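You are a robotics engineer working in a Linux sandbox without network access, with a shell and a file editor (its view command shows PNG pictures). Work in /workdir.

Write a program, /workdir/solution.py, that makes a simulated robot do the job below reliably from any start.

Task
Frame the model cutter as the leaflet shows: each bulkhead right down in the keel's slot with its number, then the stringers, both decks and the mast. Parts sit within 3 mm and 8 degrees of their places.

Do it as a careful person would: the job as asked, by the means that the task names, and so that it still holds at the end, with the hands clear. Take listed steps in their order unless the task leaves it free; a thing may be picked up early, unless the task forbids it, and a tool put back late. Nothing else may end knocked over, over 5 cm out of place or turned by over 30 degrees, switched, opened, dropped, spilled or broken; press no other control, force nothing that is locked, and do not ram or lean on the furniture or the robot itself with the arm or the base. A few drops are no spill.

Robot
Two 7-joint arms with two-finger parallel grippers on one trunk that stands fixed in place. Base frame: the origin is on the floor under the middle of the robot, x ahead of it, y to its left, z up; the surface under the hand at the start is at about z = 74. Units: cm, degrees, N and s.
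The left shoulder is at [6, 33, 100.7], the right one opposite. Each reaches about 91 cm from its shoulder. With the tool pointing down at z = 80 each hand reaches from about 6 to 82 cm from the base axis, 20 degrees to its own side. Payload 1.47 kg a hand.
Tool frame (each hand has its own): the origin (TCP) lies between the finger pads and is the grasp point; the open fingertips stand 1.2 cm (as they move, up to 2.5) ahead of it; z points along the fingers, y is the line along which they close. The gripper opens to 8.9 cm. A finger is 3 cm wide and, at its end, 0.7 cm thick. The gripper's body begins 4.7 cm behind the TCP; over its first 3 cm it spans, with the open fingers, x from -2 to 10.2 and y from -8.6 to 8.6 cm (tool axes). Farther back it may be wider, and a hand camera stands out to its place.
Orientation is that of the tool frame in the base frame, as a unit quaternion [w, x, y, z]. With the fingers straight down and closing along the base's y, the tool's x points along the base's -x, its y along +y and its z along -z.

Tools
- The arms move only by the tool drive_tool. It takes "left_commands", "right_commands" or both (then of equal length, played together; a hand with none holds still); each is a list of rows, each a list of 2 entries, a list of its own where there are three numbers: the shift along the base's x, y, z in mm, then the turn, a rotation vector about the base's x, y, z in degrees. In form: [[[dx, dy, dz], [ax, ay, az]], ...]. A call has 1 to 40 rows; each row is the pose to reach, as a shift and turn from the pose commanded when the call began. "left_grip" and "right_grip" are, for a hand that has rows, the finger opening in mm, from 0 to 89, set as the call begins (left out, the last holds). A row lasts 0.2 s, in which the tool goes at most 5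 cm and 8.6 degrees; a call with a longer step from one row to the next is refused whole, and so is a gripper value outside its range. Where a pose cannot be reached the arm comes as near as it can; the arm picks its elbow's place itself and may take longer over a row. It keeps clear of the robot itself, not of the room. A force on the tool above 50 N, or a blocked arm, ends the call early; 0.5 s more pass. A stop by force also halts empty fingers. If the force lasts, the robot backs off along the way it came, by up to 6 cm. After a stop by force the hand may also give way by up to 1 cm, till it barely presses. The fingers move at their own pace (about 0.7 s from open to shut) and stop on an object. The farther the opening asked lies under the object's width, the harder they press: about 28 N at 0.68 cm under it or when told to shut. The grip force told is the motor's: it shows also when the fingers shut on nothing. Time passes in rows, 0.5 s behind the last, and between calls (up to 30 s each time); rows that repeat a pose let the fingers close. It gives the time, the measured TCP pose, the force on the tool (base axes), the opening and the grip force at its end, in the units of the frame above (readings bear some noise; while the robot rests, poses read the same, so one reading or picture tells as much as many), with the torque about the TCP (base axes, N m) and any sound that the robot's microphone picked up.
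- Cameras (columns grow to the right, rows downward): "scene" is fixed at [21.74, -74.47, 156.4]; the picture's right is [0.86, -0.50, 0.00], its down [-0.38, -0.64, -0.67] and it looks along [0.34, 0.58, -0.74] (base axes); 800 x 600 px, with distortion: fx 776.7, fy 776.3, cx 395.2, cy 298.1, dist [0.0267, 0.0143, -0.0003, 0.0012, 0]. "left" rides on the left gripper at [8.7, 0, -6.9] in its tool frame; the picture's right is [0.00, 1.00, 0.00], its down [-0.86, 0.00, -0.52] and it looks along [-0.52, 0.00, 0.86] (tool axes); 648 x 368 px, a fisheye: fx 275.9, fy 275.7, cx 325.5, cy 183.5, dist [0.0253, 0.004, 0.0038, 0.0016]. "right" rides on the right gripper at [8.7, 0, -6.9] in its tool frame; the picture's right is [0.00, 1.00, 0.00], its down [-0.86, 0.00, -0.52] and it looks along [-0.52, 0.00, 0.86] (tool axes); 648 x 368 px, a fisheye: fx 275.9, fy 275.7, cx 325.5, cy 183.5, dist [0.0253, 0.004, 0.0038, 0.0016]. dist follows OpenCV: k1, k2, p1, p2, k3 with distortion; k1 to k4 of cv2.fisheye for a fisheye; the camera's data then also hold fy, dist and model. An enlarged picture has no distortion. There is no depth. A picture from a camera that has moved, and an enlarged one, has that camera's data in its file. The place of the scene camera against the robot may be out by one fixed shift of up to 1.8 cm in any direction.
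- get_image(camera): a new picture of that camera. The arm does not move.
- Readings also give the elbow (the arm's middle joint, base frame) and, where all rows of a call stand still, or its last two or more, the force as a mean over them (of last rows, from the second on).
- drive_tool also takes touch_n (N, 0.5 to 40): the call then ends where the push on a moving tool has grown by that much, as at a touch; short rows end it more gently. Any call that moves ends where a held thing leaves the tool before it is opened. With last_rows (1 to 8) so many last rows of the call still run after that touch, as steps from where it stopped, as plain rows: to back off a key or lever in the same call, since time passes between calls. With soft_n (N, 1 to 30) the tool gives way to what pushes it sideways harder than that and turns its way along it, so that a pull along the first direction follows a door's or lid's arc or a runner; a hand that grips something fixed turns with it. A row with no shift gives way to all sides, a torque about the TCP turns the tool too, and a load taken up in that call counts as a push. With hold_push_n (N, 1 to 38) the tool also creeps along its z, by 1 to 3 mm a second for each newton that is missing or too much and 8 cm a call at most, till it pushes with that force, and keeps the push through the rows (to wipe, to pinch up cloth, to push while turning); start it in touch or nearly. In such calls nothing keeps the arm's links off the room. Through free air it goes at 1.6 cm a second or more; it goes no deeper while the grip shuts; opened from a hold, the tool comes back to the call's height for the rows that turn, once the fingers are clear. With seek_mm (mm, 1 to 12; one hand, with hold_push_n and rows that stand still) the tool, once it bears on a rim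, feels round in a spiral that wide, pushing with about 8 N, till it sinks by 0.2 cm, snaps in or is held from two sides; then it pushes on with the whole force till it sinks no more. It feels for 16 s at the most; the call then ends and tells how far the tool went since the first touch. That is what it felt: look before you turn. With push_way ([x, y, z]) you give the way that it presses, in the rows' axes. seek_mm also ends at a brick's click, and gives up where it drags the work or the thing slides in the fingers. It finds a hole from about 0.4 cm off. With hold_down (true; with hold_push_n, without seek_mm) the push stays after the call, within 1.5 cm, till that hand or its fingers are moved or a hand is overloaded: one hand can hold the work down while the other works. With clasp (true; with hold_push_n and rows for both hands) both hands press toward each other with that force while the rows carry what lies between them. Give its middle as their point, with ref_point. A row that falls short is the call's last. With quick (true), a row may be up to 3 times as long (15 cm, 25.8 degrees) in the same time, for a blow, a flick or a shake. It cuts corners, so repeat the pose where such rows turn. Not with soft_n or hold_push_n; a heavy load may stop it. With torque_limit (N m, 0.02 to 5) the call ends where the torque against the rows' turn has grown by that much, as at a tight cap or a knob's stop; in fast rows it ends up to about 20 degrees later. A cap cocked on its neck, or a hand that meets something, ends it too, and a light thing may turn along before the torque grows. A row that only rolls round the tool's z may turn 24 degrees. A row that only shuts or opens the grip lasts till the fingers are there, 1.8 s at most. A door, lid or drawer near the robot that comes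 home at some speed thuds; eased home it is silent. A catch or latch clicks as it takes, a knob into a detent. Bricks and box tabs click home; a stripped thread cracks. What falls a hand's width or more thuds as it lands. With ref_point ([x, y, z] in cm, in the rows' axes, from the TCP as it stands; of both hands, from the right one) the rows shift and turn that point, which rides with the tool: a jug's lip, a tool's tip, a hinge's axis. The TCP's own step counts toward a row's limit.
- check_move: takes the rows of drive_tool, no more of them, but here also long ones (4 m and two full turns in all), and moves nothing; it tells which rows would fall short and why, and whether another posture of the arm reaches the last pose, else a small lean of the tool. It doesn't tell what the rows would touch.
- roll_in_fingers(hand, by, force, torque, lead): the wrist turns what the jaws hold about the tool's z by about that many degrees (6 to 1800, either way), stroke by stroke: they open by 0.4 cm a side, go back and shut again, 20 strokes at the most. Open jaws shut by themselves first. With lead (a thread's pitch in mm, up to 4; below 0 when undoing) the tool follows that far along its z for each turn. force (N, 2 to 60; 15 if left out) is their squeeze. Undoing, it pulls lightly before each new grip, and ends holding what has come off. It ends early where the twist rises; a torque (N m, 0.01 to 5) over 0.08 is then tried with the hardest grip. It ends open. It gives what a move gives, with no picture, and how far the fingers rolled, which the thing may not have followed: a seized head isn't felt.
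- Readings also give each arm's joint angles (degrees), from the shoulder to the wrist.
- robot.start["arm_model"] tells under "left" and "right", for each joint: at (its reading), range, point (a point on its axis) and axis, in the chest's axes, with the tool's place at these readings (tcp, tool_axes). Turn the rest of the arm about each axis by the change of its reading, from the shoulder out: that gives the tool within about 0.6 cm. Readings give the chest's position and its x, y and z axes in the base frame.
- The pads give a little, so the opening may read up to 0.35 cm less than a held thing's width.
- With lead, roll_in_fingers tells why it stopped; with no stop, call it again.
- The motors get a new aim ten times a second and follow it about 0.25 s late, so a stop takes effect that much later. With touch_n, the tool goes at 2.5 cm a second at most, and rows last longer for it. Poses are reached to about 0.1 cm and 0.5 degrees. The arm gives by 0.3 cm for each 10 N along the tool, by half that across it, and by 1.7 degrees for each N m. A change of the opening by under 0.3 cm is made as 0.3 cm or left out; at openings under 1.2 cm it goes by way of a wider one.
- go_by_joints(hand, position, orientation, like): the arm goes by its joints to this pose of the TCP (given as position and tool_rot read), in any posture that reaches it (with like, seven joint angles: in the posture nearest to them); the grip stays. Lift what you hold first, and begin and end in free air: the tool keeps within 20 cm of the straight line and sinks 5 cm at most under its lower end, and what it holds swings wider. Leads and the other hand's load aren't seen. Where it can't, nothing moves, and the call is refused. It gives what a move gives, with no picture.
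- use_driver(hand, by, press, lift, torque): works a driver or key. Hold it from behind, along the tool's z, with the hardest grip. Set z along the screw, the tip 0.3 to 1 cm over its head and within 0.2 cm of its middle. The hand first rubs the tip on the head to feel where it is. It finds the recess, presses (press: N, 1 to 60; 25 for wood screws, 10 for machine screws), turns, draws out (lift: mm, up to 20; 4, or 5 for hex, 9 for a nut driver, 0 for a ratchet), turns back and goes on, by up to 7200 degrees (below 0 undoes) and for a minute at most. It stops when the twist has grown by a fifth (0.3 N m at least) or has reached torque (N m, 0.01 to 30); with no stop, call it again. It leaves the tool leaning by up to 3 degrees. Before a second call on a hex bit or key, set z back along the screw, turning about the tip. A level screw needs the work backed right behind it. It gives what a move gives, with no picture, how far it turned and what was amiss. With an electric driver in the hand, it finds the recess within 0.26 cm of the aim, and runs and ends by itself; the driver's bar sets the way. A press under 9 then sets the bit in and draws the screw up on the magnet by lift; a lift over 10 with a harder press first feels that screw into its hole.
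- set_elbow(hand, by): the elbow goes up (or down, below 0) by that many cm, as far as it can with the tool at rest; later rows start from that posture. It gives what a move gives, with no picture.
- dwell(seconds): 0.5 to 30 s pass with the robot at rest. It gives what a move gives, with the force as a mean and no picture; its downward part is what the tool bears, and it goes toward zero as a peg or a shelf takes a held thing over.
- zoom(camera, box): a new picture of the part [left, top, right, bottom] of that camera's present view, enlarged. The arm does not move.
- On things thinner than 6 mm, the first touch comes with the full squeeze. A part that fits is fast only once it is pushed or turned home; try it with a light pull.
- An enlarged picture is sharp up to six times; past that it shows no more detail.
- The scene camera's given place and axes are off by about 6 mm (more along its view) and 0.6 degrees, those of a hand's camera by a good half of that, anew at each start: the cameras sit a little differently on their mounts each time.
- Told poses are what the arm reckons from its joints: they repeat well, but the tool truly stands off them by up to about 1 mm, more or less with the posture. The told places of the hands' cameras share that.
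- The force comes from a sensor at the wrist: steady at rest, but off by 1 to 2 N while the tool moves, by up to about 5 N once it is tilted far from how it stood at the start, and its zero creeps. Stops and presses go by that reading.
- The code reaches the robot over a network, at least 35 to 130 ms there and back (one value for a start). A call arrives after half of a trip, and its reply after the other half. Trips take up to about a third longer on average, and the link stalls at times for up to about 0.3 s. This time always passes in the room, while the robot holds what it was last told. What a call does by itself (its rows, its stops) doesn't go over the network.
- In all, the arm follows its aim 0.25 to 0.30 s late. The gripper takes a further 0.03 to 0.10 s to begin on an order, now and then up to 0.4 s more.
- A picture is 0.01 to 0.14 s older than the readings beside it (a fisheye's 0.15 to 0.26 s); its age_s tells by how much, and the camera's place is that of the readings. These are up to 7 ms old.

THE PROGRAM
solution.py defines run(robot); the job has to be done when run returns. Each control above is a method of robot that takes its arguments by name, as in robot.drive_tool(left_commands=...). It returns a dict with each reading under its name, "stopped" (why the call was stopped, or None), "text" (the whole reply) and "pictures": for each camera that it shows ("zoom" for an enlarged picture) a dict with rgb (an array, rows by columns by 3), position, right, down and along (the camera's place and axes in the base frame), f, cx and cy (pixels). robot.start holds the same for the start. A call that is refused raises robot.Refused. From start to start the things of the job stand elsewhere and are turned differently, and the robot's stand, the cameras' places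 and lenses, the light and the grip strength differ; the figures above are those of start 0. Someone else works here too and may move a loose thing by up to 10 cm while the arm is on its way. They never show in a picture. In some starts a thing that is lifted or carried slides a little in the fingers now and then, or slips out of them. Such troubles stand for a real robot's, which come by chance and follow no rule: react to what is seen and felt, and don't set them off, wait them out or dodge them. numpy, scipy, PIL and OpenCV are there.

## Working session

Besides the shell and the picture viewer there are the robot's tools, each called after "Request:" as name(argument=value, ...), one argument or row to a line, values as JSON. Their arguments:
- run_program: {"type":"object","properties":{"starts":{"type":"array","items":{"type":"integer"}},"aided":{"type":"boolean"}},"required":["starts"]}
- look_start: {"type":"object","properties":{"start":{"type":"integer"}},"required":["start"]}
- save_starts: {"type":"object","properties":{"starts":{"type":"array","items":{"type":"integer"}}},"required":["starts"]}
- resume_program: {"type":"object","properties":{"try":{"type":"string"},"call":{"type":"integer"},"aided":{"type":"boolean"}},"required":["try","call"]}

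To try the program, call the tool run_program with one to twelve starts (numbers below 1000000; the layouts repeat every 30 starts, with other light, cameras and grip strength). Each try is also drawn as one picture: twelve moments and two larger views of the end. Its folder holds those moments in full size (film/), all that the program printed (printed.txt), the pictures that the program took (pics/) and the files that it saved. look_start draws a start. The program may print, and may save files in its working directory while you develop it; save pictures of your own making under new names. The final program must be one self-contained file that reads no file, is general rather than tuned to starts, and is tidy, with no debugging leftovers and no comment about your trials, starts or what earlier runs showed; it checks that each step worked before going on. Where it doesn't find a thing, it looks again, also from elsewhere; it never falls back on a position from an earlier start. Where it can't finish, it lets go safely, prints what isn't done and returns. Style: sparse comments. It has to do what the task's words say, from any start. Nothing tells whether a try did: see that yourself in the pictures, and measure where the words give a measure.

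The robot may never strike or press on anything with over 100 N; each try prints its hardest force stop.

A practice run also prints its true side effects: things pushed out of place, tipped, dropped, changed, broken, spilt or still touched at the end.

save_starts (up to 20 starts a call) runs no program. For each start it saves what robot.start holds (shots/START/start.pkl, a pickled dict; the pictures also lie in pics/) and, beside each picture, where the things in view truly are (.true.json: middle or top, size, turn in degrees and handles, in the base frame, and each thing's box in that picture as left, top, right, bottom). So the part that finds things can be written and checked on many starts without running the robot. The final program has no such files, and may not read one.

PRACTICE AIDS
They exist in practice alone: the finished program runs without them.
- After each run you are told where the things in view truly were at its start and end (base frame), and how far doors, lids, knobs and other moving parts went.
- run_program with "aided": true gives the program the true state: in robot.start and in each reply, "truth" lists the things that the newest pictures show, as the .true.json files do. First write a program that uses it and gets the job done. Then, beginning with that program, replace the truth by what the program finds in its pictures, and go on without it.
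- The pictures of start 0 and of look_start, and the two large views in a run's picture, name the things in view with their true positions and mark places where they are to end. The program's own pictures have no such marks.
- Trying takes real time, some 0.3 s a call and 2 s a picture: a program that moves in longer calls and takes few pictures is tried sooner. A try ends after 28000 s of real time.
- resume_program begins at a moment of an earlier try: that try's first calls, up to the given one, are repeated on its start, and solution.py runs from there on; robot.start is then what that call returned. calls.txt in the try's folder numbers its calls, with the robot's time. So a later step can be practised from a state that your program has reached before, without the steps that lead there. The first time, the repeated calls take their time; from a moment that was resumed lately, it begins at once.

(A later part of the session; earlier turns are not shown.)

```bash
cd /workdir; cat src/d_arm.py src/e_things.py
```

```text
# ---------------------------------------------------------------- the arms

class Trouble(Exception):
    """A step has not worked."""


class NoWay(Trouble):
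    """A move cannot be made from here."""


class Deferred(Trouble):
    """There is no use in trying this part again at once."""


class Chain:
    """An arm's joints. The third stays at zero, which keeps the elbow up."""

    def __init__(self, model, chest):
        self.rest = np.array(model["at"])
        self.limits = np.array(model["range"])
        self.points = apply(chest, model["point"])
        self.axes = unit(np.array(model["axis"]) @ chest[:3, :3].T)
        self.tool = chest @ frame_of(model["tcp"], model["tool_axes"])

    def forward(self, angles):
        pose, points, axes = np.eye(4), [], []
        for point, axis, change in zip(self.points, self.axes, angles - self.rest):
            points.append(apply(pose, point))
            axes.append(pose[:3, :3] @ axis)
            step = turn(axis, change)
            step[:3, 3] = point - step[:3, :3] @ point
            pose = pose @ step
        return pose @ self.tool, np.array(points), np.array(axes)

    def posture(self, goal):
        """Joint angles for this pose of the tool, or None where the arm would be near a limit or its wrist low."""
        shoulder = self.points[0]
        wrist = goal[:3, 3] - 24.7 * goal[:3, 2] - shoulder
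        if np.linalg.norm(wrist) > 73:
            return None
        angles = vec(-np.sign(shoulder[1]) * heading(wrist), 10, 0, 100, 0, 70, 0)
        free = [0, 1, 3, 4, 5, 6]
        for step in range(40):
            pose, points, axes = self.forward(angles)
            error = np.r_[goal[:3, 3] - pose[:3, 3], 20 * np.radians(rotvec(goal @ inverse(pose)))]
            if step == 0:
                angles[6] += np.degrees(error[3:] @ axes[6] / 20)
                continue
            if np.abs(error).max() < 0.02:
                angles[6] = wrap(angles[6])
                room = np.minimum(angles - self.limits[:, 0], self.limits[:, 1] - angles)
                return angles if room.min() > 8 and angles[3] > 32 and points[5, 2] > TABLE + 13.5 else None
            slope = np.hstack([np.cross(axes, pose[:3, 3] - points), 20 * axes]).T[:, free]
            change = np.degrees(np.linalg.solve(slope.T @ slope + 0.5 * np.eye(6), slope.T @ error))
            angles[free] += change * min(1, 20 / np.abs(change).max())
        return None


def downward(yaw, lean=0.0):
    """Fingers down; a lean above zero swings them away from the camera's side."""
    return turn(Z, yaw) @ turn(Y, 180 - lean)


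def tip_length(opening):
    """How far the fingers end ahead of the TCP; they swing on links."""
    return np.sqrt(5.5 ** 2 - (opening / 2 - 0.9) ** 2) - 3.0


def hand_boxes(opening):
    """The hand as boxes in the tool frame, rows of lower and upper corners; the last eight are the fingers."""
    tip, inner = tip_length(opening), opening / 2
    boxes = [((-4.5, -6, -30), (4.5, 6, -7.7)), ((-6.2, -2.2, -13), (11.7, 2.2, -7.7)), ((6, -2, -7.7), (11.7, 2, -5.8)),
             ((-2, -5.7, -7.7), (3.6, 5.7, -4.7)), ((-1.6, -inner - 4.4, -9), (1.6, inner + 4.4, -4.7))]
    for width, back, front in ((0.72, tip - 0.7, tip), (1.3, tip - 3.2, tip - 0.6), (3.0, tip - 5, tip - 3.2),
                               (4.4, -4.7, tip - 5)):
        boxes += [((-1.55, inner, back), (1.55, inner + width, front)),
                  ((-1.55, -inner - width, back), (1.55, -inner, front))]
    return np.array(boxes)


def blocks(boxes):
    shape = Shape()
    for low, high in boxes:
        shape.block(rectangle(low[0], high[0], low[1], high[1]), low[2], high[2])
    return shape


class Arm:
    def __init__(self, robot, side, readings):
        self.robot, self.side, self.readings = robot, side, readings
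        chest = frame_of(readings["chest position"], readings["chest axes"])
        self.chain = Chain(readings["arm_model"][side], chest)
        self.shoulder, self.mount = self.chain.points[0], np.eye(4)
        self.aim = self.pose
        self.lens = readings["pictures"][side]
        self.eye = inverse(self.pose) @ camera_frame(self.lens)

    @property
    def pose(self):
        w, x, y, z = self.readings[self.side + "_tool_rot"]
        return frame_of(self.readings[self.side + "_position"], Rotation.from_quat([x, y, z, w]).as_matrix().T)

    @property
    def angles(self):
        return np.array(self.readings[self.side + "_joint angles"])

    @property
    def opening(self):
        return self.readings[self.side + "_gripper_width"]

    @property
    def force(self):
        return np.array(self.readings[self.side + "_ft_force"])

    @property
    def holding(self):
        return self.opening > 0.15

    def reaches(self, *poses):
        return all(self.chain.posture(pose) is not None for pose in poses)

    def call(self, control, **arguments):
        try:
            reply = getattr(self.robot, control)(**arguments)
        except self.robot.Refused as refusal:
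            raise NoWay(f"the robot refused a move: {refusal}") from refusal
        self.readings.update(reply)
        return reply

    def drive(self, rows, goal, opening=None, **options):
        """Plays rows of six numbers and tells why they stopped, if they did."""
        options[self.side + "_commands"] = [[(10 * row[:3]).tolist(), row[3:].tolist()] for row in rows]
        if opening is not None:
            options[self.side + "_grip"] = float(np.clip(10 * opening, 0, 89))
        stopped = self.call("drive_tool", **options)["stopped"]
        distance, angle = gap(self.pose, goal)
        self.aim = self.pose if stopped or distance > 0.3 or angle > 1.5 else goal
        return stopped

    def move(self, goal, pace=2.5, settle=2, **options):
        """Goes straight to the pose, by `pace` cm a row."""
        while True:
            start = self.aim
            change = np.r_[goal[:3, 3] - start[:3, 3], rotvec(goal @ inverse(start))]
            count = int(np.ceil(max(np.linalg.norm(change[:3]) / pace, np.linalg.norm(change[3:]) / 7, 1)))
            rows = [change * k / count for k in range(1, count + 1)]
            if count + settle <= 40:
                return self.drive(rows + [change] * settle, goal, **options)
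            stopped = self.drive(rows[:30], shift(*rows[29][:3]) @ turned(start, turn(rows[29][3:])), **options)
            if stopped:
                return stopped

    def grip(self, opening):
        return self.drive([np.zeros(6)] * 2, self.aim, opening)

    def swing(self, goal, angles):
        """Goes to the pose by the joints, through free air; a wide arc is taken in two legs."""
        postures = np.linspace(self.angles, angles, 9)
        path = np.array([self.chain.forward(posture)[0][:3, 3] for posture in postures])
        bulge = np.linalg.norm(path - np.linspace(path[0], path[-1], 9), axis=1).max()
        if bulge > 16 or path[:, 2].min() < path[[0, -1], 2].min() - 3.5:
            return self.swing(self.chain.forward(postures[4])[0], postures[4]) or self.swing(goal, angles)
        x, y, z, w = Rotation.from_matrix(goal[:3, :3]).as_quat().tolist()
        stopped = self.call("go_by_joints", hand=self.side, position=goal[:3, 3].tolist(), orientation=[w, x, y, z],
                            like=angles.tolist())["stopped"]
        self.aim = self.pose if stopped or gap(self.pose, goal)[0] > 0.3 else goal
        return stopped

    def facing(self, point, distance, attitude):
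        """The pose of the tool, turned as `attitude`, that has the point in the middle of the picture."""
        return shift(*(point - attitude[:3, :3] @ apply(self.eye, distance * Z))) @ turned(np.eye(4), attitude)

    def look(self, points=None):
        """A picture, enlarged to these points if there are any."""
        if points is None:
            picture = self.call("get_image", camera=self.side)["pictures"][self.side]
        else:
            uv = pixels(self.lens, apply(inverse(self.pose @ self.eye @ self.mount), points))
            rows, columns = self.lens["rgb"].shape[:2]
            half = np.clip(np.ptp(uv, axis=0).max() / 2 + 12, 60, 150)
            middle = np.clip((uv.min(0) + uv.max(0)) / 2, half, (columns - half, rows - half))
            box = np.r_[middle - half, middle + half].astype(int).tolist()
            picture = self.call("zoom", camera=self.side, box=box)["pictures"]["zoom"]
        fingers = blocks(hand_boxes(self.opening)[-8:] + ((-0.1, -0.06, 0), (0.1, 0.06, 0.1)))
        told = camera_frame(picture)
        told[:3, 3] += self.pose[:3, 3] - (told @ inverse(self.eye))[:3, 3]
        return View(picture, told, self.mount, Shape().add(fingers, self.pose))


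# ---------------------------------------------------------------- things and how they can be held

class Thing:
    """`offset` is its pose on its holder (an arm, the rack or the keel), or in the base frame if it has none."""

    def __init__(self, name, shape):
        self.name, self.shape = name, shape
        self.cloud, self.corners = shape.surface(), shape.corners()
        self.middle = (self.corners.min(0) + self.corners.max(0)) / 2
        self.holder = self.offset = self.last_seen = None

    @property
    def pose(self):
        return self.offset if self.holder is None else self.holder.pose @ self.offset

    @property
    def centre(self):
        return apply(self.pose, self.middle)

    def put(self, pose, holder=None):
        self.holder, self.offset = holder, pose if holder is None else inverse(holder.pose) @ pose

    def lose(self):
        if self.offset is not None:
            self.last_seen, self.holder, self.offset = self.centre, None, None


class Part(Thing):
    """`seats` are its poses on the keel. On the way in it can catch up to `mouth` above; under `slack` it drops home."""

    def __init__(self, name, shape, grips, seats, symmetries, hues, mouth, slack=0.0, axis=None):
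        super().__init__(name, shape)
        self.grips = [grip for grip in grips if grip.suits(self.cloud)]
        self.seats, self.symmetries, self.mouth, self.slack, self.axis = seats, symmetries, mouth, slack, axis
        self.hues, self.painted = hues, np.zeros(len(self.cloud), bool)
        self.haunts, self.pushed, self.gripped = [], [], None
        self.in_doubt, self.measured, self.attempts, self.blocked = False, False, 0, 0

    def fits(self, place, pose):
        """Whether the part, at this pose, is as good as in that place."""
        angle = gap(place, pose)[1] if len(self.symmetries) <= 4 else angle_between(place[:3, 2], pose[:3, 2])
        return np.linalg.norm(apply(place, self.middle) - apply(pose, self.middle)) < 0.2 and angle < 4


class Grip:
    """A pose of the tool in the part's frame, the fingers' width, how poor a hold that is and how far it may be off."""

    def __init__(self, tool, width, cost=0.0, play=0.14):
        self.tool, self.width, self.cost, self.play = tool, width, cost, play

    def suits(self, points):
        """Whether both pads, and nothing else of the hand, meet a part with these points."""
        x, y, z = apply(inverse(self.tool), points).T
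        between = y[(np.abs(x) < 1.4) & (np.abs(z - tip_length(self.width) + 1.65) < 1.45)]
        return (min(between.max(initial=0), -between.min(initial=0)) > self.width / 2 - 0.12
                and clearance(hand_boxes(self.width + 0.3), self.tool, points) > 0.05)


def grips_at(tips, approach, closing, width, leans=(0,), cost=0.0):
    """Grips whose fingers come along `approach`, or lean from it, and end at this point of the part."""
    frame = frame_of(tips, [np.cross(closing, approach), closing, approach])
    return [Grip(frame @ shift(z=-1.5 * abs(np.sin(np.radians(lean)))) @ turn(Z, flip) @ turn(Y, lean)
                 @ shift(z=-tip_length(width)), width, cost + abs(lean) / 30) for flip in (0, 180) for lean in leans]


def face_grips(shape, middle, step, depths):
    """Grips by the faces of the shape's first prism, from all round its rim."""
    frame, outline, low, high = shape.solids[0]
    hull, grips = cv2.convexHull(np.float32(outline)), []
    for angle, aside in itertools.product(range(0, 360, step), (0, 2.6, -2.6)):
        across, inward, normal = (frame @ turn(Z, angle))[:3, :3].T
        line = middle + aside * across + spread(7, 0.05)[:, None] * inward
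        line = line[[cv2.pointPolygonTest(hull, point, False) >= 0 for point in apply(inverse(frame), line)[:, :2]]]
        for depth in depths:
            if 0.05 * len(line) > depth + 0.3:
                grips += grips_at(line[0] + depth * inward, inward, normal, high - low,
                                  cost=0.7 * (3.3 - depth) + 0.6 * abs(aside))
    return grips


def edge_grips(shape, middle):
    """Grips across the shape's first prism, wherever the fingers meet its rim squarely and opposite each other."""
    frame, _, low, high = shape.solids[0]
    points, grips = shape.surface(0.12), []
    points = points[np.abs((points - middle) @ frame[:3, 2]) < (high - low) / 2] - middle
    for angle, aside in itertools.product(range(0, 180, 15), spread(3.3, 1.1)):
        across, closing, normal = (frame @ turn(Z, angle))[:3, :3].T
        x, y = points @ across - aside, points @ closing
        pads, wider = np.abs(x) < 1.45, np.abs(x) < 1.95
        near, far = y[pads].min(initial=9), y[pads].max(initial=-9)
        if not 3 < far - near < 8:
            continue
        slant = 2 * max(near - y[wider].min(), y[wider].max() - far)
        skew = np.abs(x[pads & (y < near + 0.03), None] - x[pads & (y > far - 0.03)]).min() / (far - near)
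        if slant < 0.27 and skew < 0.14:
            centre = middle + aside * across + (near + far) / 2 * closing
            cost = 1.5 + 0.3 * abs(aside) + 5 * slant + 10 * skew + 0.5 * (angle % 90 > 0)
            for side in (normal, -normal):
                grips += grips_at(centre + side, side, closing, far - near, (0, 20, -20, 40, -40), cost)
                grips += grips_at(centre + ((high - low) / 2 - 0.03) * side, side, closing, far - near, cost=cost + 1)
    return grips


PALE, RED, MIXED = (-1, 0.18), (0.14, 1), (-1, 1)
LEANS = (0, 12, -12, 24, -24, 40, -40)
UPRIGHT = [np.eye(4), turn(Z, 180)]


def bulkhead(number):
    shape, middle = bulkhead_shape(number), vec(0, 0, -2.7)
    grips = face_grips(shape, middle, 15, (3.3, 2.6, 1.9, 1.2)) + edge_grips(shape, middle)
    seat = flat(slot_of(number), 0, DECK_LEVEL, 90)
    return Part(f"bulkhead {number}", shape, grips, [seat], UPRIGHT, PALE, BULKHEADS[number][1] - 2.2, 1.45)


def stringer(name):
    grips = []
    for x, side in itertools.product((2, -2, 6, -6, 9, -9), (1, -1)):
        grips += grips_at((x, 0, 0.7 + 0.55 * side), side * Z, Y, 0.8, LEANS, abs(x) / 3)
        grips += grips_at((x, 0.3 * side, 0.7), side * Y, Z, 1.4, LEANS, abs(x) / 3)
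    seats = [shift(0, y, DECK_LEVEL - 0.7) for y in (2.8, -2.8)]
    symmetries = UPRIGHT + [about(0.7 * Z, turn(axis, 180)) for axis in (X, Y)]
    return Part(name, stringer_shape(), grips, seats, symmetries, RED, 0.7, axis=X)


def deck(name, half_outline, house, middle):
    shape = deck_shape(half_outline, house)
    grips = grips_at((house, 0, 0.45), -Z, Y, 2.8, LEANS) + grips_at((house, 0, 0.45), -Z, X, 3.7, LEANS, 0.5)
    grips += edge_grips(shape, 0.15 * Z) + face_grips(shape, 0.15 * Z, 30, (2.0, 1.2))
    return Part(name, shape, grips, [shift(middle, 0, DECK_LEVEL)], [np.eye(4)], MIXED, 0.6)


def mast():
    symmetries, grips = [turn(Z, yaw) for yaw in range(0, 360, 45)], []
    for outward, closing, _ in [turn(Z, yaw)[:3, :3].T for yaw in np.arange(0, 360, 22.5)]:
        grips += grips_at((0, 0, 9.3), -Z, closing, 0.8, (0, 12, 24, 40))
        for height, depth in itertools.product((7.5, 10, 4.5, 1.5), (0.3, 1.2)):
            grips += grips_at(height * Z - depth * outward, -outward, closing, 0.8, (0, 25, -25, 45, -45),
                              2 - depth + abs(height - 7.5) / 4)
    part = Part("mast", mast_shape(), grips, [shift(-2, 0, 7.0)], symmetries, PALE, 1.6, axis=Z)
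    part.painted = part.cloud[:, 2] > 12.6
    return part


def together(things, edges=False):
    shape = Shape()
    for thing in things:
        shape.add(thing.shape, thing.pose, edges)
    return shape


def level(pose, z=TABLE):
    return flat(pose[0, 3], pose[1, 3], z, heading(pose[:3, 0]))


def around(point, distance):
    return point + distance * np.r_[np.eye(3), -np.eye(3)]


def box_offsets(boxes, pose, points, reach):
    """Axis by axis: the offsets of the points within reach from the boxes' middles, and the boxes' half sizes."""
    local = np.float32(pose[:3, :3].T @ points.T - (pose[:3, 3] @ pose[:3, :3])[:, None])
    low, high = np.float32(boxes).transpose(1, 2, 0)[..., None]
    local = local[:, np.all((local > low.min(1) - reach) & (local < high.max(1) + reach), 0)]
    return zip(local[:, None] - (low + high) / 2, (high - low) / 2)


def clearance(boxes, pose, points):
    """How far the nearest of the points is from boxes that are given in the frame `pose`."""
    gaps = (np.abs(offset) - half for offset, half in box_offsets(boxes, pose, points, 3))
    return functools.reduce(np.maximum, gaps).min(initial=3)


def separation(boxes, pose, other_boxes, other_pose):
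    """How far apart two sets of boxes are, at the least."""
    ours, theirs = pose[:3, :3].T, other_pose[:3, :3].T
    axes = np.r_[ours, theirs, np.cross(ours[:, None], theirs).reshape(9, 3)]
    axes = unit(axes[np.linalg.norm(axes, axis=1) > 1e-3])
    apart = np.abs((apply(pose, boxes.mean(1))[:, None] - apply(other_pose, other_boxes.mean(1))) @ axes.T)
    spans = (np.ptp(boxes, axis=1) @ np.abs(ours @ axes.T))[:, None] + np.ptp(other_boxes, axis=1) @ np.abs(theirs @ axes.T)
    return (apart - spans / 2).max(2).min()


def box_corners(boxes):
    return np.stack([boxes[:, ends, range(3)] for ends in itertools.product((0, 1), repeat=3)]).reshape(-1, 3)
```

```bash
cd /workdir; cat src/f_bench.py src/g_survey.py
```

```text
# ---------------------------------------------------------------- the bench, and moving about over it

CRUISE = TABLE + 17
DETOURS = sorted(itertools.product((0, 3, 7, 12), (0, 4, -4, 9, -9), (0, 7)), key=lambda way: np.abs(way).sum())


class Bench:
    def __init__(self, robot):
        readings = dict(robot.start)
        self.right, self.left = self.arms = [Arm(robot, side, readings) for side in ("right", "left")]
        self.keel, self.rack = Thing("keel", keel_shape()), Thing("rack", rack_shape())
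        self.bulkheads = [bulkhead(number) for number in BULKHEADS]
        self.stringers = [stringer("first stringer"), stringer("second stringer")]
        self.decks = [deck("fore deck", [(-3.7, 0.8), (-1.1, 2.5), (3.7, 3.8)], 1.75, -14.9),
                      deck("aft deck", [(-3.5, 4.4), (1.3, 3.4), (3.5, 2.6)], -1.55, 14.7)]
        self.mast = mast()
        self.parts = self.bulkheads + self.stringers + self.decks + [self.mast]
        self.ground, self.corner = None, (37, -47)

    def other(self, arm):
        return self.left if arm is self.right else self.right

    def nearer_arm(self, point):
        return min(self.arms, key=lambda arm: np.linalg.norm(point - arm.shoulder) - 15 * (arm is self.right))

    def known(self, *but):
        return [thing for thing in [self.keel, self.rack] + self.parts if thing.offset is not None and thing not in but]

    def on(self, holder):
        return [part for part in self.parts if part.holder is holder]

    def places(self, part):
        """The poses on the keel that are open to the part."""
        filled = [apply(other.offset, other.middle) for other in self.on(self.keel) if other is not part]
        return [seat @ symmetry for seat in part.seats for symmetry in part.symmetries
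                if all(np.linalg.norm(apply(seat, part.middle) - middle) > 1 for middle in filled)]

    def obstacles(self, *but):
        standing = [thing for thing in self.known(*but) if thing.holder not in self.arms]
        return np.concatenate([np.zeros((0, 3))] + [apply(thing.pose, thing.cloud) for thing in standing])

    def widen_ground(self):
        """The ground is as much of the table as the kit has been seen to cover."""
        points = np.float32(self.obstacles()[:, None, :2])
        self.ground = cv2.convexHull(points if self.ground is None else np.r_[self.ground, points])

    def scenery(self, arm, *but):
        """All that can hide something from this arm's camera, as one shape."""
        other = self.other(arm)
        return together(self.known(*but)).add(blocks(hand_boxes(other.opening)), other.pose)

    def lookalikes(self, part):
        """The edges of known things that the part's colour does not rule out."""
        if part.hues is PALE:
            return together(self.known(part, self.rack), edges=True)
        return together(self.known(part), edges=True).add(rack_seams(), self.rack.pose)

    def outline(self, arm):
        """The hand and its load as boxes in the tool frame."""
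        loads = [apply(part.offset, part.corners) for part in self.on(arm)]
        return np.concatenate([hand_boxes(arm.opening)] + [[(load.min(0), load.max(0))] for load in loads])

    def overreach(self, points):
        """How far the points go into the room behind the keel, where the leaflets stand."""
        if self.keel.offset is None:
            return -np.inf
        return np.max(points[..., 0] - self.keel.pose[0, 3] - 12 - 0.45 * (points[..., 2] - TABLE))

    def fenced(self, boxes, pose):
        """How far the boxes are from the room past the bench's near right corner, where a tall chest stands."""
        x, y = self.corner
        return separation(boxes, pose, np.array([[(x - 90, y - 90, 0), (x, y, TABLE + 28)]]), np.eye(4))

    def aloft(self, points):
        """Whether the points are over whatever else may stand on the bench."""
        return points[:, 2].min() > CRUISE - 3.5 and self.overreach(points) < 1.5

    def room(self, arm, pose, points):
        """How far the hand and its load would be, at this pose, from the points, the chest and the other hand."""
        boxes, other = self.outline(arm), self.other(arm)
        return min(clearance(boxes, pose, points), self.fenced(boxes, pose) + 1,
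                   separation(boxes, pose, self.outline(other), other.pose))

    def gates(self, arm, pose, points):
        """Poses in free air with a straight way to this one, and the arm's postures there; the nearest first."""
        corners = apply(pose, box_corners(self.outline(arm)))
        lift, inward = max(CRUISE - corners[:, 2].min(), 0), unit((arm.shoulder - pose[:3, 3]) * (1, 1, 0))
        tight = min(self.room(arm, pose, points) - 0.05, 0.8)
        for up, nearer, back in DETOURS:
            move = (lift + up) * Z + nearer * inward - back * pose[:3, 2]
            move -= max(self.overreach(corners + move) + 0.5, 0) * X
            gate = shift(*move) @ pose
            if self.room(arm, gate, points) > 2:
                angles = arm.angles if gap(gate, arm.aim)[0] < 0.1 and pose is arm.aim else arm.chain.posture(gate)
                if angles is not None and all(self.room(arm, shift(*share * move) @ pose, points) >= tight
                                              for share in np.linspace(0.15, 0.9, 6)):
                    yield gate, angles

    def route(self, arm, goal):
        """Two gates with a free swing between them."""
        points, corners = self.obstacles(), box_corners(self.outline(arm))
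        ends = self.gates(arm, arm.aim, points), self.gates(arm, goal, points)
        starts, stops = [], []
        for count in (1, 3, 12):
            starts += itertools.islice(ends[0], count)
            stops += itertools.islice(ends[1], count)
            for (start, first), (stop, last) in itertools.product(starts, stops):
                path = (arm.chain.forward(first + share * (last - first))[0] for share in np.linspace(0.04, 0.96, 24))
                if all(self.aloft(apply(pose, corners)) and self.room(arm, pose, points) > 1.8 for pose in path):
                    return start, stop, last
        raise NoWay(f"there is no free way for the {arm.side} arm")

    def fly(self, arm, goal):
        distance, angle = gap(arm.aim, goal)
        if distance < 2 and angle < 10:
            stopped = arm.move(goal, touch_n=10)
        else:
            start, stop, angles = self.route(arm, goal)
            stopped = gap(start, arm.aim)[0] > 0.1 and arm.move(start, settle=0)
            stopped = stopped or arm.swing(stop, angles) or arm.move(goal, touch_n=12)
        if stopped or gap(arm.pose, goal)[0] > 0.5:
            note('short', stopped, show(inverse(goal) @ arm.pose), arm.angles)  # dev
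            raise Trouble(f"the {arm.side} arm did not get to its goal")

    def travel(self, arm, goal):
        """Takes the hand and its load to the pose, over everything on the bench."""
        try:
            self.fly(arm, goal)
        except NoWay as trouble:
            note('detour', trouble)  # dev
            self.fly(arm, shift(44, np.sign(arm.shoulder[1]) * 22, TABLE + 36) @ downward(180))
            self.fly(arm, goal)

    def park(self, arm):
        rest = shift(38, np.sign(arm.shoulder[1]) * 44, TABLE + 34) @ downward(180)
        if gap(arm.pose, rest)[0] > 2:
            self.travel(arm, rest)

    def take_turn(self, arm):
        if not self.on(self.other(arm)):
            self.park(self.other(arm))

    def viewpoint(self, arm, point, distance, yaws, lean=0):
        """Brings the camera to face the point, with the first of these yaws that the arm can take."""
        self.take_turn(arm)
        if arm.opening < 8.5 and not self.on(arm):
            arm.grip(8.9)
        outward, points = unit((point - arm.shoulder) * (1, 1, 0)), self.obstacles()
        corners, tries = box_corners(self.outline(arm)), 0
        for tilt, yaw in itertools.product((0, 12, -12, 24, 36), yaws):
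            pose = arm.facing(point, distance, turn(np.cross(outward, Z), tilt) @ downward(yaw, lean))
            if tries < 3 and self.aloft(apply(pose, corners)) and self.room(arm, pose, points) > 2 and arm.reaches(pose):
                tries += 1
                with contextlib.suppress(Trouble):
                    self.travel(arm, pose)
                if np.all(gap(arm.pose, pose) < vec(5, 12)):
                    return True
        return False


# ---------------------------------------------------------------- finding things

AREA = ((18, 88), (-58, 32))
SPOTS = [(52, -14), (40, -14), (54, -40), (40, -38), (70, -40), (52, 14), (40, 12), (68, 14), (64, -14)]
SOCKET = shift(19, 4.8, 0.8)


def nearest_first(spots, point):
    return [tuple(point[:2])] + sorted(spots, key=lambda spot: np.hypot(*(spot - point[:2])))


def squared(part, pose):
    """The pose without the slight tilt that a fit leaves in a part which lies flat."""
    if len(part.symmetries) > 4:
        pose = pose @ turn(Z, heading(pose[2]))
    axes = np.r_[pose[:3, :3].T, -pose[:3, :3].T]
    upright = axes[axes[:, 2].argmax()]
    return about(apply(pose, part.middle), swivel(upright, Z)) @ pose if angle_between(upright, Z) < 2 else pose


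class Surveyor(Bench):
    def body(self, arm, thing):
        """The thing with all that stands on it, in its own frame, and the rest of the bench."""
        riders = self.on(thing)
        shape = Shape().add(thing.shape)
        for part in riders:
            shape.add(part.shape, part.offset, edges=thing is self.rack)
        return shape, self.scenery(arm, thing, *riders)

    def refit(self, arm, views, stand, play):
        """The support for the keel or the rack within `play` of where it was, and its pose in these pictures."""
        shape, others = self.body(arm, stand)
        moves = lattice(spread(play, 0.1), spread(play, 0.1), 0, 0, 0, 0)
        return match(views, shape, level(stand.pose), moves, (0.3, 0.3, 0.05, 0.1, 0.1, 1), others)

    def spot(self, arm, view, thing):
        """Searches a wide picture for a thing that stands on the table.

        Gives whether it was found and, if not, perhaps a place worth a closer look.
        """
        shape, others = self.body(arm, thing)
        corners, loose = thing.corners, (0.5, 0.5, 0.3, 0.5, 0.5, 3)
        ends = [corners[side * corners[:, 0] > 0.8 * np.max(side * corners[:, 0])] for side in (-1, 1)]
        moves = lattice(spread(1.2, 0.3), spread(0.9, 0.3), 0, 0, 0, (-2, 0, 2))
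        taken, found = self.obstacles(thing, *self.on(thing)), []
        for score, pose in sweep(view, thing.shape, shift(z=TABLE), AREA, others):
            if score > 0.3 and clearance(np.array([[thing.middle] * 2]), pose, taken) > 0.8:
                if self.on(thing) and pose[:3, 0] @ thing.pose[:3, 0] < 0:
                    pose = pose @ turn(Z, 180)
                pose = fit([view], shape, nearby([view], shape, pose, moves, others, 1)[0], loose, others, (4, 2))
                share = support([view], shape, pose, others)[0]
                note(' spot', thing.name, score, share, show(pose))  # dev
                if share > 0.35:
                    found.append((score if thing is self.rack else share, pose))
        for _, pose in sorted(found, key=first_item, reverse=True)[:1 if thing is self.rack else 2]:
            if min(view.shows(apply(pose, end)).mean() for end in ends) < 0.6:
                return False, pose[:3, 3]
            small = np.ptp(view.project(apply(pose, corners)), axis=0).max() < 220
            views = [arm.look(apply(pose, corners)) if small else view]
            pose = fit(views, shape, pose, loose, others)
            if support(views, shape, pose, others, 1.2)[0] > (0.45 if thing is self.rack else 0.72):
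                thing.put(level(pose))
                return True, None
        return False, None

    def hunt(self, things, near=None):
        """Looks for the things from one place over the bench after another."""
        spots = SPOTS if near is None else nearest_first(SPOTS, near)
        queue = [(spot, yaws, True) for yaws in ((180,), (90, -90)) for spot in spots]
        while queue:
            spot, yaws, planned = queue.pop(0)
            point = vec(spot[0], spot[1], TABLE)
            arm = self.nearer_arm(point)
            if self.viewpoint(arm, point, 40 if 180 in yaws else 33, yaws, -25):
                view = arm.look()
                results = [self.spot(arm, view, thing) for thing in things]
                things = [thing for thing, (found, _) in zip(things, results) if not found]
                if not things:
                    return
                queue[:0] = [(hint, yaws, False) for _, hint in results if hint is not None and planned][:1]
        raise Trouble("cannot find the " + " and the ".join(thing.name for thing in things))

    def calibrate(self, arm):
        """Finds how the camera sits on its hand from pictures of the keel taken all round."""
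        for _ in range(3):
            ends = apply(self.keel.pose, [(-11, 0, 4), (11, 0, 4)])
            point = min(ends, key=lambda end: np.linalg.norm(end - arm.shoulder))
            bearing = heading(point - arm.shoulder) + 180
            found = []
            for yaw in (bearing - 135, bearing - 45, bearing + 45, bearing + 135):
                if self.viewpoint(arm, point, 27, (yaw, yaw + 20, yaw - 20)):
                    view, (shape, others) = arm.look(around(point, 10)), self.body(arm, self.keel)
                    moves = lattice(spread(1.6, 0.1), spread(1.6, 0.1), (-0.5, 0, 0.5), 0, 0, 0)
                    share, pose = match([view], shape, level(self.keel.pose), moves, (1, 1, 1, 1, 1, 2), others)
                    if share > 0.6:
                        found.append((view, pose))
            if len(found) >= 3:
                mount, pose, miss = hand_eye(found, self.keel.shape, level(self.keel.pose))
                note('calibrate', arm.side, len(found), miss)  # dev
                if miss < 0.15:
                    arm.mount[:] = mount
                    return self.keel.put(pose)
            self.hunt([self.keel], self.keel.centre)
        raise Trouble(f"the {arm.side} camera's pictures of the keel do not agree")

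    def read_rack(self):
        """Tells by their outlines which bulkhead stands where, and at which end the mast is."""
        stands = [shift(x, y, 0.8) for x in (-11.8, 0, 11.8) for y in (-4.8, 0, 4.8)]
        scores, poses, masts = np.zeros((9, 9)), {}, []
        for column, yaw in enumerate((180, None, 0)):
            point = apply(self.rack.pose @ stands[3 * column + 1], (0 if yaw is None else 2 - yaw / 45, 0, 4))
            arm, across = self.nearer_arm(point), heading(self.rack.pose[:3, 1])
            if not self.viewpoint(arm, point, 28, sorted((across, across + 180), key=lambda yaw: -abs(wrap(yaw)))):
                return False
            view, rack = arm.look(around(point, 10)), together([self.rack])
            moves, freedom = lattice(spread(1.5, 0.1), spread(1.2, 0.1), 0, 0, 0, 0), (0.3, 0.3, 0.05, 0.5, 0.5, 2)
            for k, (j, part) in itertools.product(range(3 * column, 3 * column + 3), enumerate(self.bulkheads)):
                guess = self.rack.pose @ stands[k] @ shift(z=BULKHEADS[j + 1][1])
                scores[k, j], poses[k, j] = match([view], part.shape, guess, moves, freedom, rack, 1)
            if yaw is not None:
                guess = self.rack.pose @ turn(Z, yaw) @ SOCKET
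                masts.append(match([view], self.mast.shape, guess, moves, freedom[:5] + (0,), rack) + (yaw,))
        rows, columns = linear_sum_assignment(-scores)
        share, _, yaw = max(masts, key=first_item)
        note('rack', scores[rows, columns], columns + 1, share)  # dev
        if min(scores[rows, columns].min(), share) < 0.55:
            return False
        found = [apply(inverse(self.rack.pose), poses[k, j][:3, 3])[:2] for k, j in zip(rows, columns)]
        self.rack.put(self.rack.pose @ overlay([stand[:2, 3] for stand in stands], found) @ turn(Z, yaw))
        for k, j in zip(rows, columns):
            self.bulkheads[j].put(level(poses[k, j], TABLE + 0.8 + BULKHEADS[j + 1][1]), self.rack)
        self.mast.put(self.rack.pose @ SOCKET, self.rack)
        return True

    def survey(self):
        self.hunt([self.keel])
        for arm in (self.left, self.right):
            self.calibrate(arm)
        for aside in (None, 0, 4, -4):
            self.hunt([self.rack], None if aside is None else self.rack.centre + aside)
            if self.read_rack():
                break
        else:
            raise Trouble("cannot tell the bulkheads apart")
        self.hunt(self.stringers + self.decks)
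        self.widen_ground()
        self.corner = self.ground.min((0, 1)) - (2.5, 1.5)

    def views_round(self, part, point):
        """Pictures of a place from three sides, with the edges of all other things left out."""
        arm, views = self.nearer_arm(point), []
        for yaw in (180, 60, -60):
            if self.viewpoint(arm, point, 30, (yaw, yaw + 25, yaw - 25)):
                views.append(arm.look(around(point, 13)))
        if len(views) < 2:
            return []
        for stand in (self.keel, self.rack):
            (share, pose), (shape, others) = self.refit(arm, views, stand, 0.4), self.body(arm, stand)
            note('  stand', stand.name, share, support(views, shape, pose, others)[1], show(inverse(stand.pose) @ pose))  # dev
            if support(views, shape, pose, others)[1] > 400:
                if share < 0.5:
                    self.hunt([stand], stand.centre)
                    share, pose = self.refit(arm, views, stand, 0.8)
                if share > 0.6:
                    stand.put(pose)
        for view in views:
            view.blank(self.lookalikes(part))
        return views

    def rests(self, part, pose, others):
        """Whether the part could lie so: borne by the table or by other things, and not inside them."""
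        points = apply(pose, part.cloud)
        propped = cKDTree(self.obstacles(part)).query(points)[0] < 0.45
        borne, overhang = points[propped | (points[:, 2] < TABLE + 0.35), :2], 4 if propped.sum() > 15 else 1.5
        return (len(borne) > 0 and points[:, 2].min() > TABLE - 0.35 and others.hides(points, points + 0.001).mean() < 0.3
                and cv2.pointPolygonTest(cv2.convexHull(np.float32(borne)), points.mean(0)[:2], True) > -overhang)

    def credence(self, part, pose, views, others):
        """How well the pictures' edges and colours bear out the part at this pose."""
        if not self.rests(part, pose, others):
            return 0
        points = apply(pose, part.cloud)
        shown = np.concatenate([view.shows(points, others) for view in views])
        colours = np.concatenate([sample(view.rgb, view.project(points)) for view in views])
        painted = np.tile(part.painted, len(views))
        wood, paint = colours[shown & ~painted], colours[shown & painted]
        if len(wood) < 20 or timber(wood, part.hues).mean() < 0.5:
            return 0
        if len(paint) > 20 and np.median(warmth(wood)) < np.median(warmth(paint)) + 0.15:
            return 0
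        share = support(views, part.shape, pose, others, 1.5)[0]
        if part.axis is not None:
            share = min(share, 0.25 + support(views, part.shape.across(part.axis), pose, others, 1.5)[0])
        return share * min(1, 2 * shown.mean()) ** 0.5

    def identify(self, part, views, point, guesses):
        """The part's likeliest pose in these pictures, after its credence."""
        others, moves = together(self.known(part)), lattice(*[spread(0.6, 0.15)] * 3, 0, 0, 0)
        found, guesses = [(0, None)], guesses if part.offset is None else guesses + [part.pose]

        def weigh(poses):
            if found[0][0] < 0.72:
                found.extend((self.credence(part, pose, views, others), pose) for pose in poses)
                found.sort(key=first_item, reverse=True)
                note('  identify', part.name, len(found), found[0][0], found[0][1] is not None and show(found[0][1]))  # dev

        weigh(settle(views, part.shape, guess, moves, (0.3, 0.3, 0.3, 4, 4, 4), others, (10, 5, 3, 2))[1]
              for guess in guesses if np.linalg.norm(apply(guess, part.middle) - point) < 20)
        weigh((plate_poses if part.axis is None else rod_poses)(views, part, point, others))
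        for pose in [pose for credence, pose in found[:3] if credence > 0.25]:
            weigh(match(views, part.shape, pose @ about(part.middle, twist(tilted)), moves, LOOSE, others, 1, (10, 5, 3, 2))[1]
                  for tilted in lattice(0, 0, 0, *[spread(9, 9)] * 3))
        if found[0][1] is not None: [e.update(part=found[0][1], name=part.name) for e in LOG[-len(views):]]  # dev
        return found[0]

    def examine(self, part, point, guesses):
        """Looks for the part round a point, and again round the part itself if it lies off the middle."""
        for _ in range(3):
            views = self.views_round(part, point)
            credence, pose = self.identify(part, views, point, guesses) if views else (0, None)
            if credence < 0.42:
                break
            if np.linalg.norm(apply(pose, part.middle) - point) < 4:
                if credence < 0.55:
                    break
                part.put(squared(part, pose))
                part.in_doubt = True
                self.widen_ground()
                for place in self.places(part):
                    if part.fits(self.keel.pose @ place, pose):
                        part.put(self.keel.pose @ place, self.keel)
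                return True
            point, guesses = apply(pose, part.middle), [pose]
        return False

    def search(self, part):
        """Finds a part that may lie any way round, beginning where it was last seen."""
        if part.offset is not None and self.examine(part, part.centre, []):
            return
        part.lose()
        guesses = [self.keel.pose @ seat for seat in part.seats] + part.haunts
        for spot in nearest_first(list(itertools.product(np.arange(30, 80, 15), np.arange(-48, 20, 16))), part.last_seen):
            if self.examine(part, vec(*spot, TABLE + 3), guesses):
                return
        raise Deferred(f"cannot find the {part.name}")
```

```bash
cd /workdir; diff old/src6/h_plan.py src/h_plan.py; cat dev/psim.py; cat dev/mkres.py; cat dev/rec.py dev/full.py dev/e11.py
```

```text
12c12
<     return angle_between(pose[:3, 2], -Z)
---
>     return np.degrees(np.arccos(max(min(-pose[2, 2], 1), -1)))
22,23c22,23
<     def __init__(self, bench, part, moved=(0, 0, 0), without=None):
<         self.bench, self.part, self.pose = bench, part, shift(*moved) @ part.pose
---
>     def __init__(self, bench, part, pose=None, without=None):
>         self.bench, self.part, self.pose = bench, part, part.pose if pose is None else pose
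25c25,28
<         for name in ("can_take", "drop", "finishers"):
---
>         extent = apply(self.pose, part.corners)
>         self.beside = self.points[np.all((self.points > extent.min(0) - 2) & (self.points < extent.max(0) + 2), 1)]
>         self.beyond = max(bench.overreach(apply(self.pose, part.middle)) + 2.5, 0)
>         for name in ("has_room", "can_take", "drop", "finishers"):
38c41,47
<                 and clearance(boxes, pose, self.points) > margin and self.bench.fenced(boxes, pose) > 0)
---
>                 and all(clearance(boxes, pose, points) > margin for points in (self.beside, self.points))
>                 and self.bench.fenced(boxes, pose) > 0)
> 
>     def has_room(self, grip):
>         pose = self.pose @ grip.tool
>         return (self.free(closing_boxes(grip.width, GAPE), pose @ shift(z=-0.25), 0.1, self.beyond)
>                 and self.free(hand_boxes(8.9), pose @ shift(z=-HOVER), 0.5, self.beyond))
41,44c50,51
<         pose, beyond = self.pose @ grip.tool, max(self.bench.overreach(self.part.centre) + 2.5, 0)
<         return (self.free(closing_boxes(grip.width, GAPE), pose @ shift(z=-0.25), 0.1, beyond)
<                 and self.free(hand_boxes(8.9), pose @ shift(z=-HOVER), 0.5, beyond)
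<                 and arm.reaches(pose, pose @ shift(z=-HOVER), shift(z=HOVER) @ pose))
---
>         pose = self.pose @ grip.tool
>         return self.has_room(grip) and arm.reaches(pose, pose @ shift(z=-HOVER), shift(z=HOVER) @ pose)
77,78c84,85
<         return [(grip.cost + self.strain(arm, pose), arm, grip) for grip in self.part.grips for arm in self.bench.arms
<                 if tilt(pose := self.pose @ grip.tool) < 62]
---
>         return [(grip.cost + self.strain(arm, pose), arm, grip) for grip in self.part.grips
>                 if tilt(pose := self.pose @ grip.tool) < 62 for arm in self.bench.arms]
81c88,89
<         return any(self.can_take(arm, grip) for _, arm, grip in self.takes())
---
>         return any(self.can_take(arm, grip) for grip in self.part.grips if tilt(self.pose @ grip.tool) < 62
>                    for arm in self.bench.arms)
96,124d103
< 
<     def drags(self):
<         """Moves that should bring the part to where it can be taken: a leaning bulkhead is tipped back, else slid."""
<         normal = self.pose[:3, 1] * np.sign(self.pose[2, 1])
<         if self.part in self.bench.bulkheads and 0.1 < normal[2] < 0.6:
<             yield (6.4 * normal[2] + 2) * unit(normal * (1, 1, 0))
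<         cloud, others = apply(self.pose, self.part.cloud[::3]), together(self.bench.known(self.part))
<         moves = []
<         for length, bearing in itertools.product((3, 6, 9), range(0, 360, 15)):
<             move = apply(turn(Z, bearing), length * X)
<             path = np.concatenate(cloud + np.linspace(0, move, 2 * length)[:, None] + 0.4 * Z)
<             snag = others.hides(path, path + 0.001).mean()
<             if snag < 0.03 and cv2.pointPolygonTest(self.bench.ground, (self.part.centre + move)[:2], True) > 1:
<                 moves.append((100 * snag + length, move))
<         yield from (move for _, move in sorted(moves, key=first_item) if Plan(self.bench, self.part, move).takeable())
< 
<     def presser(self, move):
<         """An arm and a pose with its shut fingertips on top of the part and with room for the move; or None."""
<         hand, cloud = hand_boxes(0), apply(self.pose, self.part.cloud)
<         order = np.argsort(np.linalg.norm((cloud - cloud.mean(0))[:, :2], axis=1) - 2 * cloud[:, 2])
<         offsets = [(0, 0), (0, 0.45), (0, -0.45), (1.3, 0), (-1.3, 0)]
<         for offset, point, yaw in itertools.product(offsets, cloud[order[:80:4]], range(0, 360, 45)):
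<             pose = shift(*point) @ downward(heading(move) + yaw) @ shift(*offset, -tip_length(0))
<             if (clearance(hand, shift(z=0.15) @ pose, cloud) > 0
<                     and all(self.free(hand, shift(*share * move) @ pose, 0.12) for share in np.linspace(0, 1, 6))):
<                 for arm in self.bench.arms:
<                     if arm.reaches(pose, shift(*move) @ pose, shift(z=HOVER) @ pose):
<                         return arm, pose
<         return None
# closed-loop pushes in my own physics model
__name__='m'; exec(open('/workdir/dev/cov.py').read())
exec(open('/workdir/dev/rd.py').read())
def push_sim(b,part,opening,start,end,mu=.6):
    A=[];bodies={}
    def geoms(t,T):
        s=''
        for h in hulls(t):
            n=f'm{len(A)}'; A.append(f'<mesh name="{n}" vertex="{fmt(apply(T,h)/100)}"/>'); s+=f'<geom type="mesh" mesh="{n}" density="600"/>'
        return s
    free=[t for t in b.known() if t.holder is None and t is not b.keel]
    W=geoms(b.keel,b.keel.pose)+''.join(geoms(p,p.pose) for p in b.on(b.keel))
    for t in free:
        W+=f'<body pos="{fmt(t.pose[:3,3]/100)}" quat="{fmt(quat(t.pose))}"><freejoint/>'+geoms(t,np.eye(4))+''.join(geoms(p,p.offset) for p in b.on(t))+'</body>'
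    F=''.join(f'<geom type="box" pos="{fmt((l+h)/200)}" size="{fmt((h-l)/200)}" mass=".1" friction=".8"/>' for l,h in hand_boxes(opening)[-8:-2])
    mv=(end-start)[:3,3]; L=np.linalg.norm(mv)
    W+=f'<body pos="{fmt(start[:3,3]/100)}" quat="{fmt(quat(start))}"><joint name="s" type="slide" axis="{fmt(start[:3,:3].T@mv/L)}"/>{F}</body>'
    m=mujoco.MjModel.from_xml_string(f'<mujoco><option timestep="0.001" cone="elliptic" impratio="5" integrator="implicitfast"/><default><geom friction="{mu}" solref="0.003 1" solimp=".98 .995 .0003"/></default><asset>{"".join(A)}</asset><worldbody><geom type="plane" size="3 3 1" pos="0 0 {TABLE/100}"/>{W}</worldbody><actuator><position joint="s" kp="3000" kv="60"/></actuator></mujoco>')
    d=mujoco.MjData(m); mujoco.mj_step(m,d,100); jam=False
    for s in np.arange(0,L,.025):
        d.ctrl[0]=s/100; mujoco.mj_step(m,d,10)
        if abs(d.qfrc_constraint[-1])>5: jam=True; break
    d.qpos[-1]=d.ctrl[0]=5; d.qvel[-1]=0; mujoco.mj_step(m,d,700); moved=0
    for j,t in enumerate(free):
        q=d.qpos[7*j:7*j+7]; w,x,y,z=q[3:]; P=frame_of(q[:3]*100,Rotation.from_quat([x,y,z,w]).as_matrix().T)
        if t is not part: moved=max(moved,gap(P,t.pose)[0])
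        t.put(level(P) if t is b.rack else squared(t,P))
    return jam,moved
def fit_others(b,part):
    for o in b.bulkheads:
        if o.holder is b.rack: o.put(b.keel.pose@o.seats[0],b.keel)
def episode(i,frames=None):
    b,part=setup(i); part.pushed=[]; log=[]; waited=False
    for n in range(9 if frames is None else 5):
        if Plan(b,part).takeable(): return 'OK',log
        t=time.time(); P=Push(b,part); way=P.best(.5 if not waited and any(o.holder is b.rack for o in b.bulkheads) else -2)
        if way is None:
            if not waited and any(o.holder is b.rack for o in b.bulkheads): waited=True; fit_others(b,part); log.append('wait'); continue
            o=[o for o in b.known(part) if o in b.parts and o.holder is not b.keel and Plan(b,part,without=o).takeable()]
            if o: return 'OK',log+['unblock '+o[0].name]
            return 'NONE',log+[P.count]
        if frames is not None: frames.append(render(b,part,span=40,extra=[(blocks(hand_boxes(way[1])[-8:-4]),T,(40,40,40)) for T in way[2:]]))
        part.pushed.append((part.centre,heading((way[3]-way[2])[:3,3]))); t=time.time()-t; jam,moved=push_sim(b,part,*way[1:]); b.widen_ground(); part.attempts+=1
        log.append(f'push {gap(way[2],way[3])[0]:.0f}cm/{way[1]}/{tilt(way[2]):.0f} {P.why} {t:.0f}s'+' JAM'*jam+(f' moved {moved:.1f}' if moved>.5 else ''))
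        if frames is not None: frames.append(render(b,part,span=40))
    return 'LOOP',log
if sys.argv[1] in '01' and len(sys.argv)>2:
    for i in only[::int(sys.argv[2])]:
        if D[i][0]%2==half: print(i,*episode(i),D[i][:3],flush=True)
# usage: mkres.py run:idx:"job expr" ...   builds solution.py for resume_program and prints the calls
import sys,pickle,base64,zlib,glob,numpy as np
S={}
for a in sys.argv[1:]:
    run,idx,job=a.split(':',2); L=pickle.load(open(f'/workdir/runs/{run}/log.pkl','rb')); e=L[int(idx)]
    st=pickle.load(open(f'/workdir/runs/{run}/start.pkl','rb')) if glob.glob(f'/workdir/runs/{run}/start.pkl') else None
    if st is None:
        n=int(run.split('start')[1]); st=pickle.load(open(f'/workdir/shots/{n}/start.pkl','rb'))
    st={k:v for k,v in st.items() if k not in('text','truth')}
    st['pictures']={k:{**p,'rgb':np.zeros_like(p['rgb'])} for k,p in st['pictures'].items() if k!='scene'}
    mounts={x['hand']:x['mount'] for x in L[:int(idx)+1]}
    first=next(x for x in L if len(x['world'])==16)
    S[round(e['time'],1)]=(st,mounts,first['world'],e['world'],job)
    calls=[l.split() for l in open(f'/workdir/runs/{run}/calls.txt')]
    print(run,min(calls,key=lambda c:(abs(float(c[1])-e['time']),c[3] not in('zoom','get_image'))),e['time'])
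src=''.join(open(f).read() for f in sorted(glob.glob('/workdir/src/*.py')))+open('/workdir/dev/rec.py').read()
src+=f'''
import base64,zlib
STATES=_pk.loads(zlib.decompress(base64.b64decode({base64.b64encode(zlib.compress(pickle.dumps(S,4)))!r})))
def run(robot):
    st,mounts,first,world,job=STATES[min(STATES,key=lambda t:abs(t-robot.start['time']))]
    class R:
        start=st
        def __getattr__(s,k): return getattr(robot,k)
    def go(b):
        b.right.readings.update(robot.start); hold=dict(keel=b.keel,rack=b.rack,left=b.left,right=b.right)
        for a in b.arms: a.aim=a.pose; a.mount[:]=mounts[a.side]
        for W in (first,world):
            for t in [b.keel,b.rack]+b.parts:
                if t.name in W: t.put(W[t.name][0],hold.get(W[t.name][1]))
                else: t.lose()
            b.widen_ground()
            if W is first: b.corner=b.ground.min((0,1))-(2.5,1.5)
        exec(job)
    dev_run(R(),go)
'''
open('/workdir/solution.py','w').write(src)


import pickle as _pk, time as _time, sys as _sys, traceback as _tb
LOG=[]; WORLD=[]
_look=Arm.look
def _rec(self,points=None,tag=None):
    v=_look(self,points)
    f=_sys._getframe(1)
    while f.f_code.co_name.startswith('<'): f=f.f_back
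    b=WORLD[0]; o=b.other(self)
    LOG.append(dict(tag=tag or f.f_code.co_name,hand=self.side,pic=v.picture,told=v.told,mount=self.mount.copy(),tool=self.pose,opening=self.opening,time=self.readings['time'],truth=self.readings.get('truth'),
        world={t.name:(t.pose,getattr(t.holder,'name',getattr(t.holder,'side',None))) for t in b.known()},other=(o.pose,o.opening),points=points))
    return v
Arm.look=_rec
def save(): _pk.dump(LOG,open('log.pkl','wb'))
np.set_printoptions(precision=2,suppress=True,linewidth=200,legacy='1.25')
def show(T): return np.r_[T[:3,3],rotvec(T)]
def _fmt(x):
    if isinstance(x,tuple): return '('+' '.join(map(_fmt,x))+')'
    if isinstance(x,np.ndarray): return '['+' '.join(f'{v:.2f}'.rstrip('0').rstrip('.') for v in x.ravel())+']'
    return f'{x:.2f}' if isinstance(x,float) else str(x)
def note(*a):
    open('notes.txt','a').write(f'[{len(LOG)-1} {WORLD[0].right.readings["time"]:.0f}] '+' '.join(map(_fmt,a))[:260]+'\n')
def with_drops(b,drops,seed):
    """drops: {part name: [modes]}; a mode is lift, way or hover."""
    rng=np.random.default_rng(seed); travel=b.travel; grasp=b.grasp
    def let_go(arm,part,mode):
        note('DROP',part.name,mode,part.centre); arm.grip(arm.opening+1.5); arm.grip(0); raise Trouble('dropped for the test')
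    def _grasp(arm,part,grip):
        ok=grasp(arm,part,grip)
        if ok and drops.get(part.name,[0])[:1]==['lift'] and b.other(arm).opening>8:
            drops[part.name].pop(0); arm.move(shift(rng.uniform(-.5,.5),rng.uniform(-.5,.5),0)@shift(z=rng.uniform(5,9))@arm.aim) if not arm.move(shift(z=3)@arm.aim) else 0; let_go(arm,part,'lift')
        return ok
    def _travel(arm,goal):
        for part in b.on(arm):
            if drops.get(part.name):
                mode=drops[part.name].pop(0)
                if mode=='way':
                    s=rng.uniform(.05,.95); a=arm.aim; g=turned(a,turn(s*rotvec(goal@inverse(a)))); g[:3,3]=a[:3,3]+s*(goal-a)[:3,3]
                    g=shift(z=CRUISE-apply(g,box_corners(b.outline(arm)))[:,2].min())@g
                    if arm.reaches(g): goal=g
                travel(arm,goal); let_go(arm,part,mode)
        return travel(arm,goal)
    b.travel=_travel; b.grasp=_grasp
def dev_run(robot,job):
    b=Builder(robot); WORLD.append(b); t0=_time.process_time()
    try: job(b)
    except Trouble as t: print('GAVE UP',t)
    except Exception: print(_tb.format_exc()[-700:])
    except Budget: print("OVER BUDGET")
    finally: save(); print(len(LOG),'pics',round(_time.process_time()-t0),'s cpu')
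class Budget(BaseException): pass
BUDGET=[260]
_rec0=Arm.look
def _rec1(self,points=None):
    if len(LOG)>BUDGET[0]: raise Budget
    f=_sys._getframe(1)
    while f.f_code.co_name.startswith('<'): f=f.f_back
    return _rec0(self,points,f.f_code.co_name)
Arm.look=_rec1
_run=run
def run(robot):
    t0=_time.process_time()
    try: _run(robot)
    except Exception: print(_tb.format_exc()[-700:])
    except Budget: print("OVER BUDGET")
    finally: save(); print(len(LOG),'pics',round(_time.process_time()-t0),'s cpu')
def run(robot):
    BUDGET[0]=330
    def job(b):
        b.survey()
        seed=int(abs(b.keel.pose[0,3])*1000); r=np.random.default_rng(seed)
        D={f'bulkhead {r.integers(1,10)}':['lift'],'first stringer':[r.choice(['lift','way','hover'])],'fore deck':['lift'],'aft deck':[r.choice(['lift','way'])],'mast':['lift']}
        with_drops(b,D,seed)
        for part in b.parts:
            n=len(LOG); b.fit_part(part); save()
            if part.holder is not b.keel: print('FAILED',part.name,len(LOG)-n)
        for a in b.arms: b.stand_clear(a)
    dev_run(robot,job)
```

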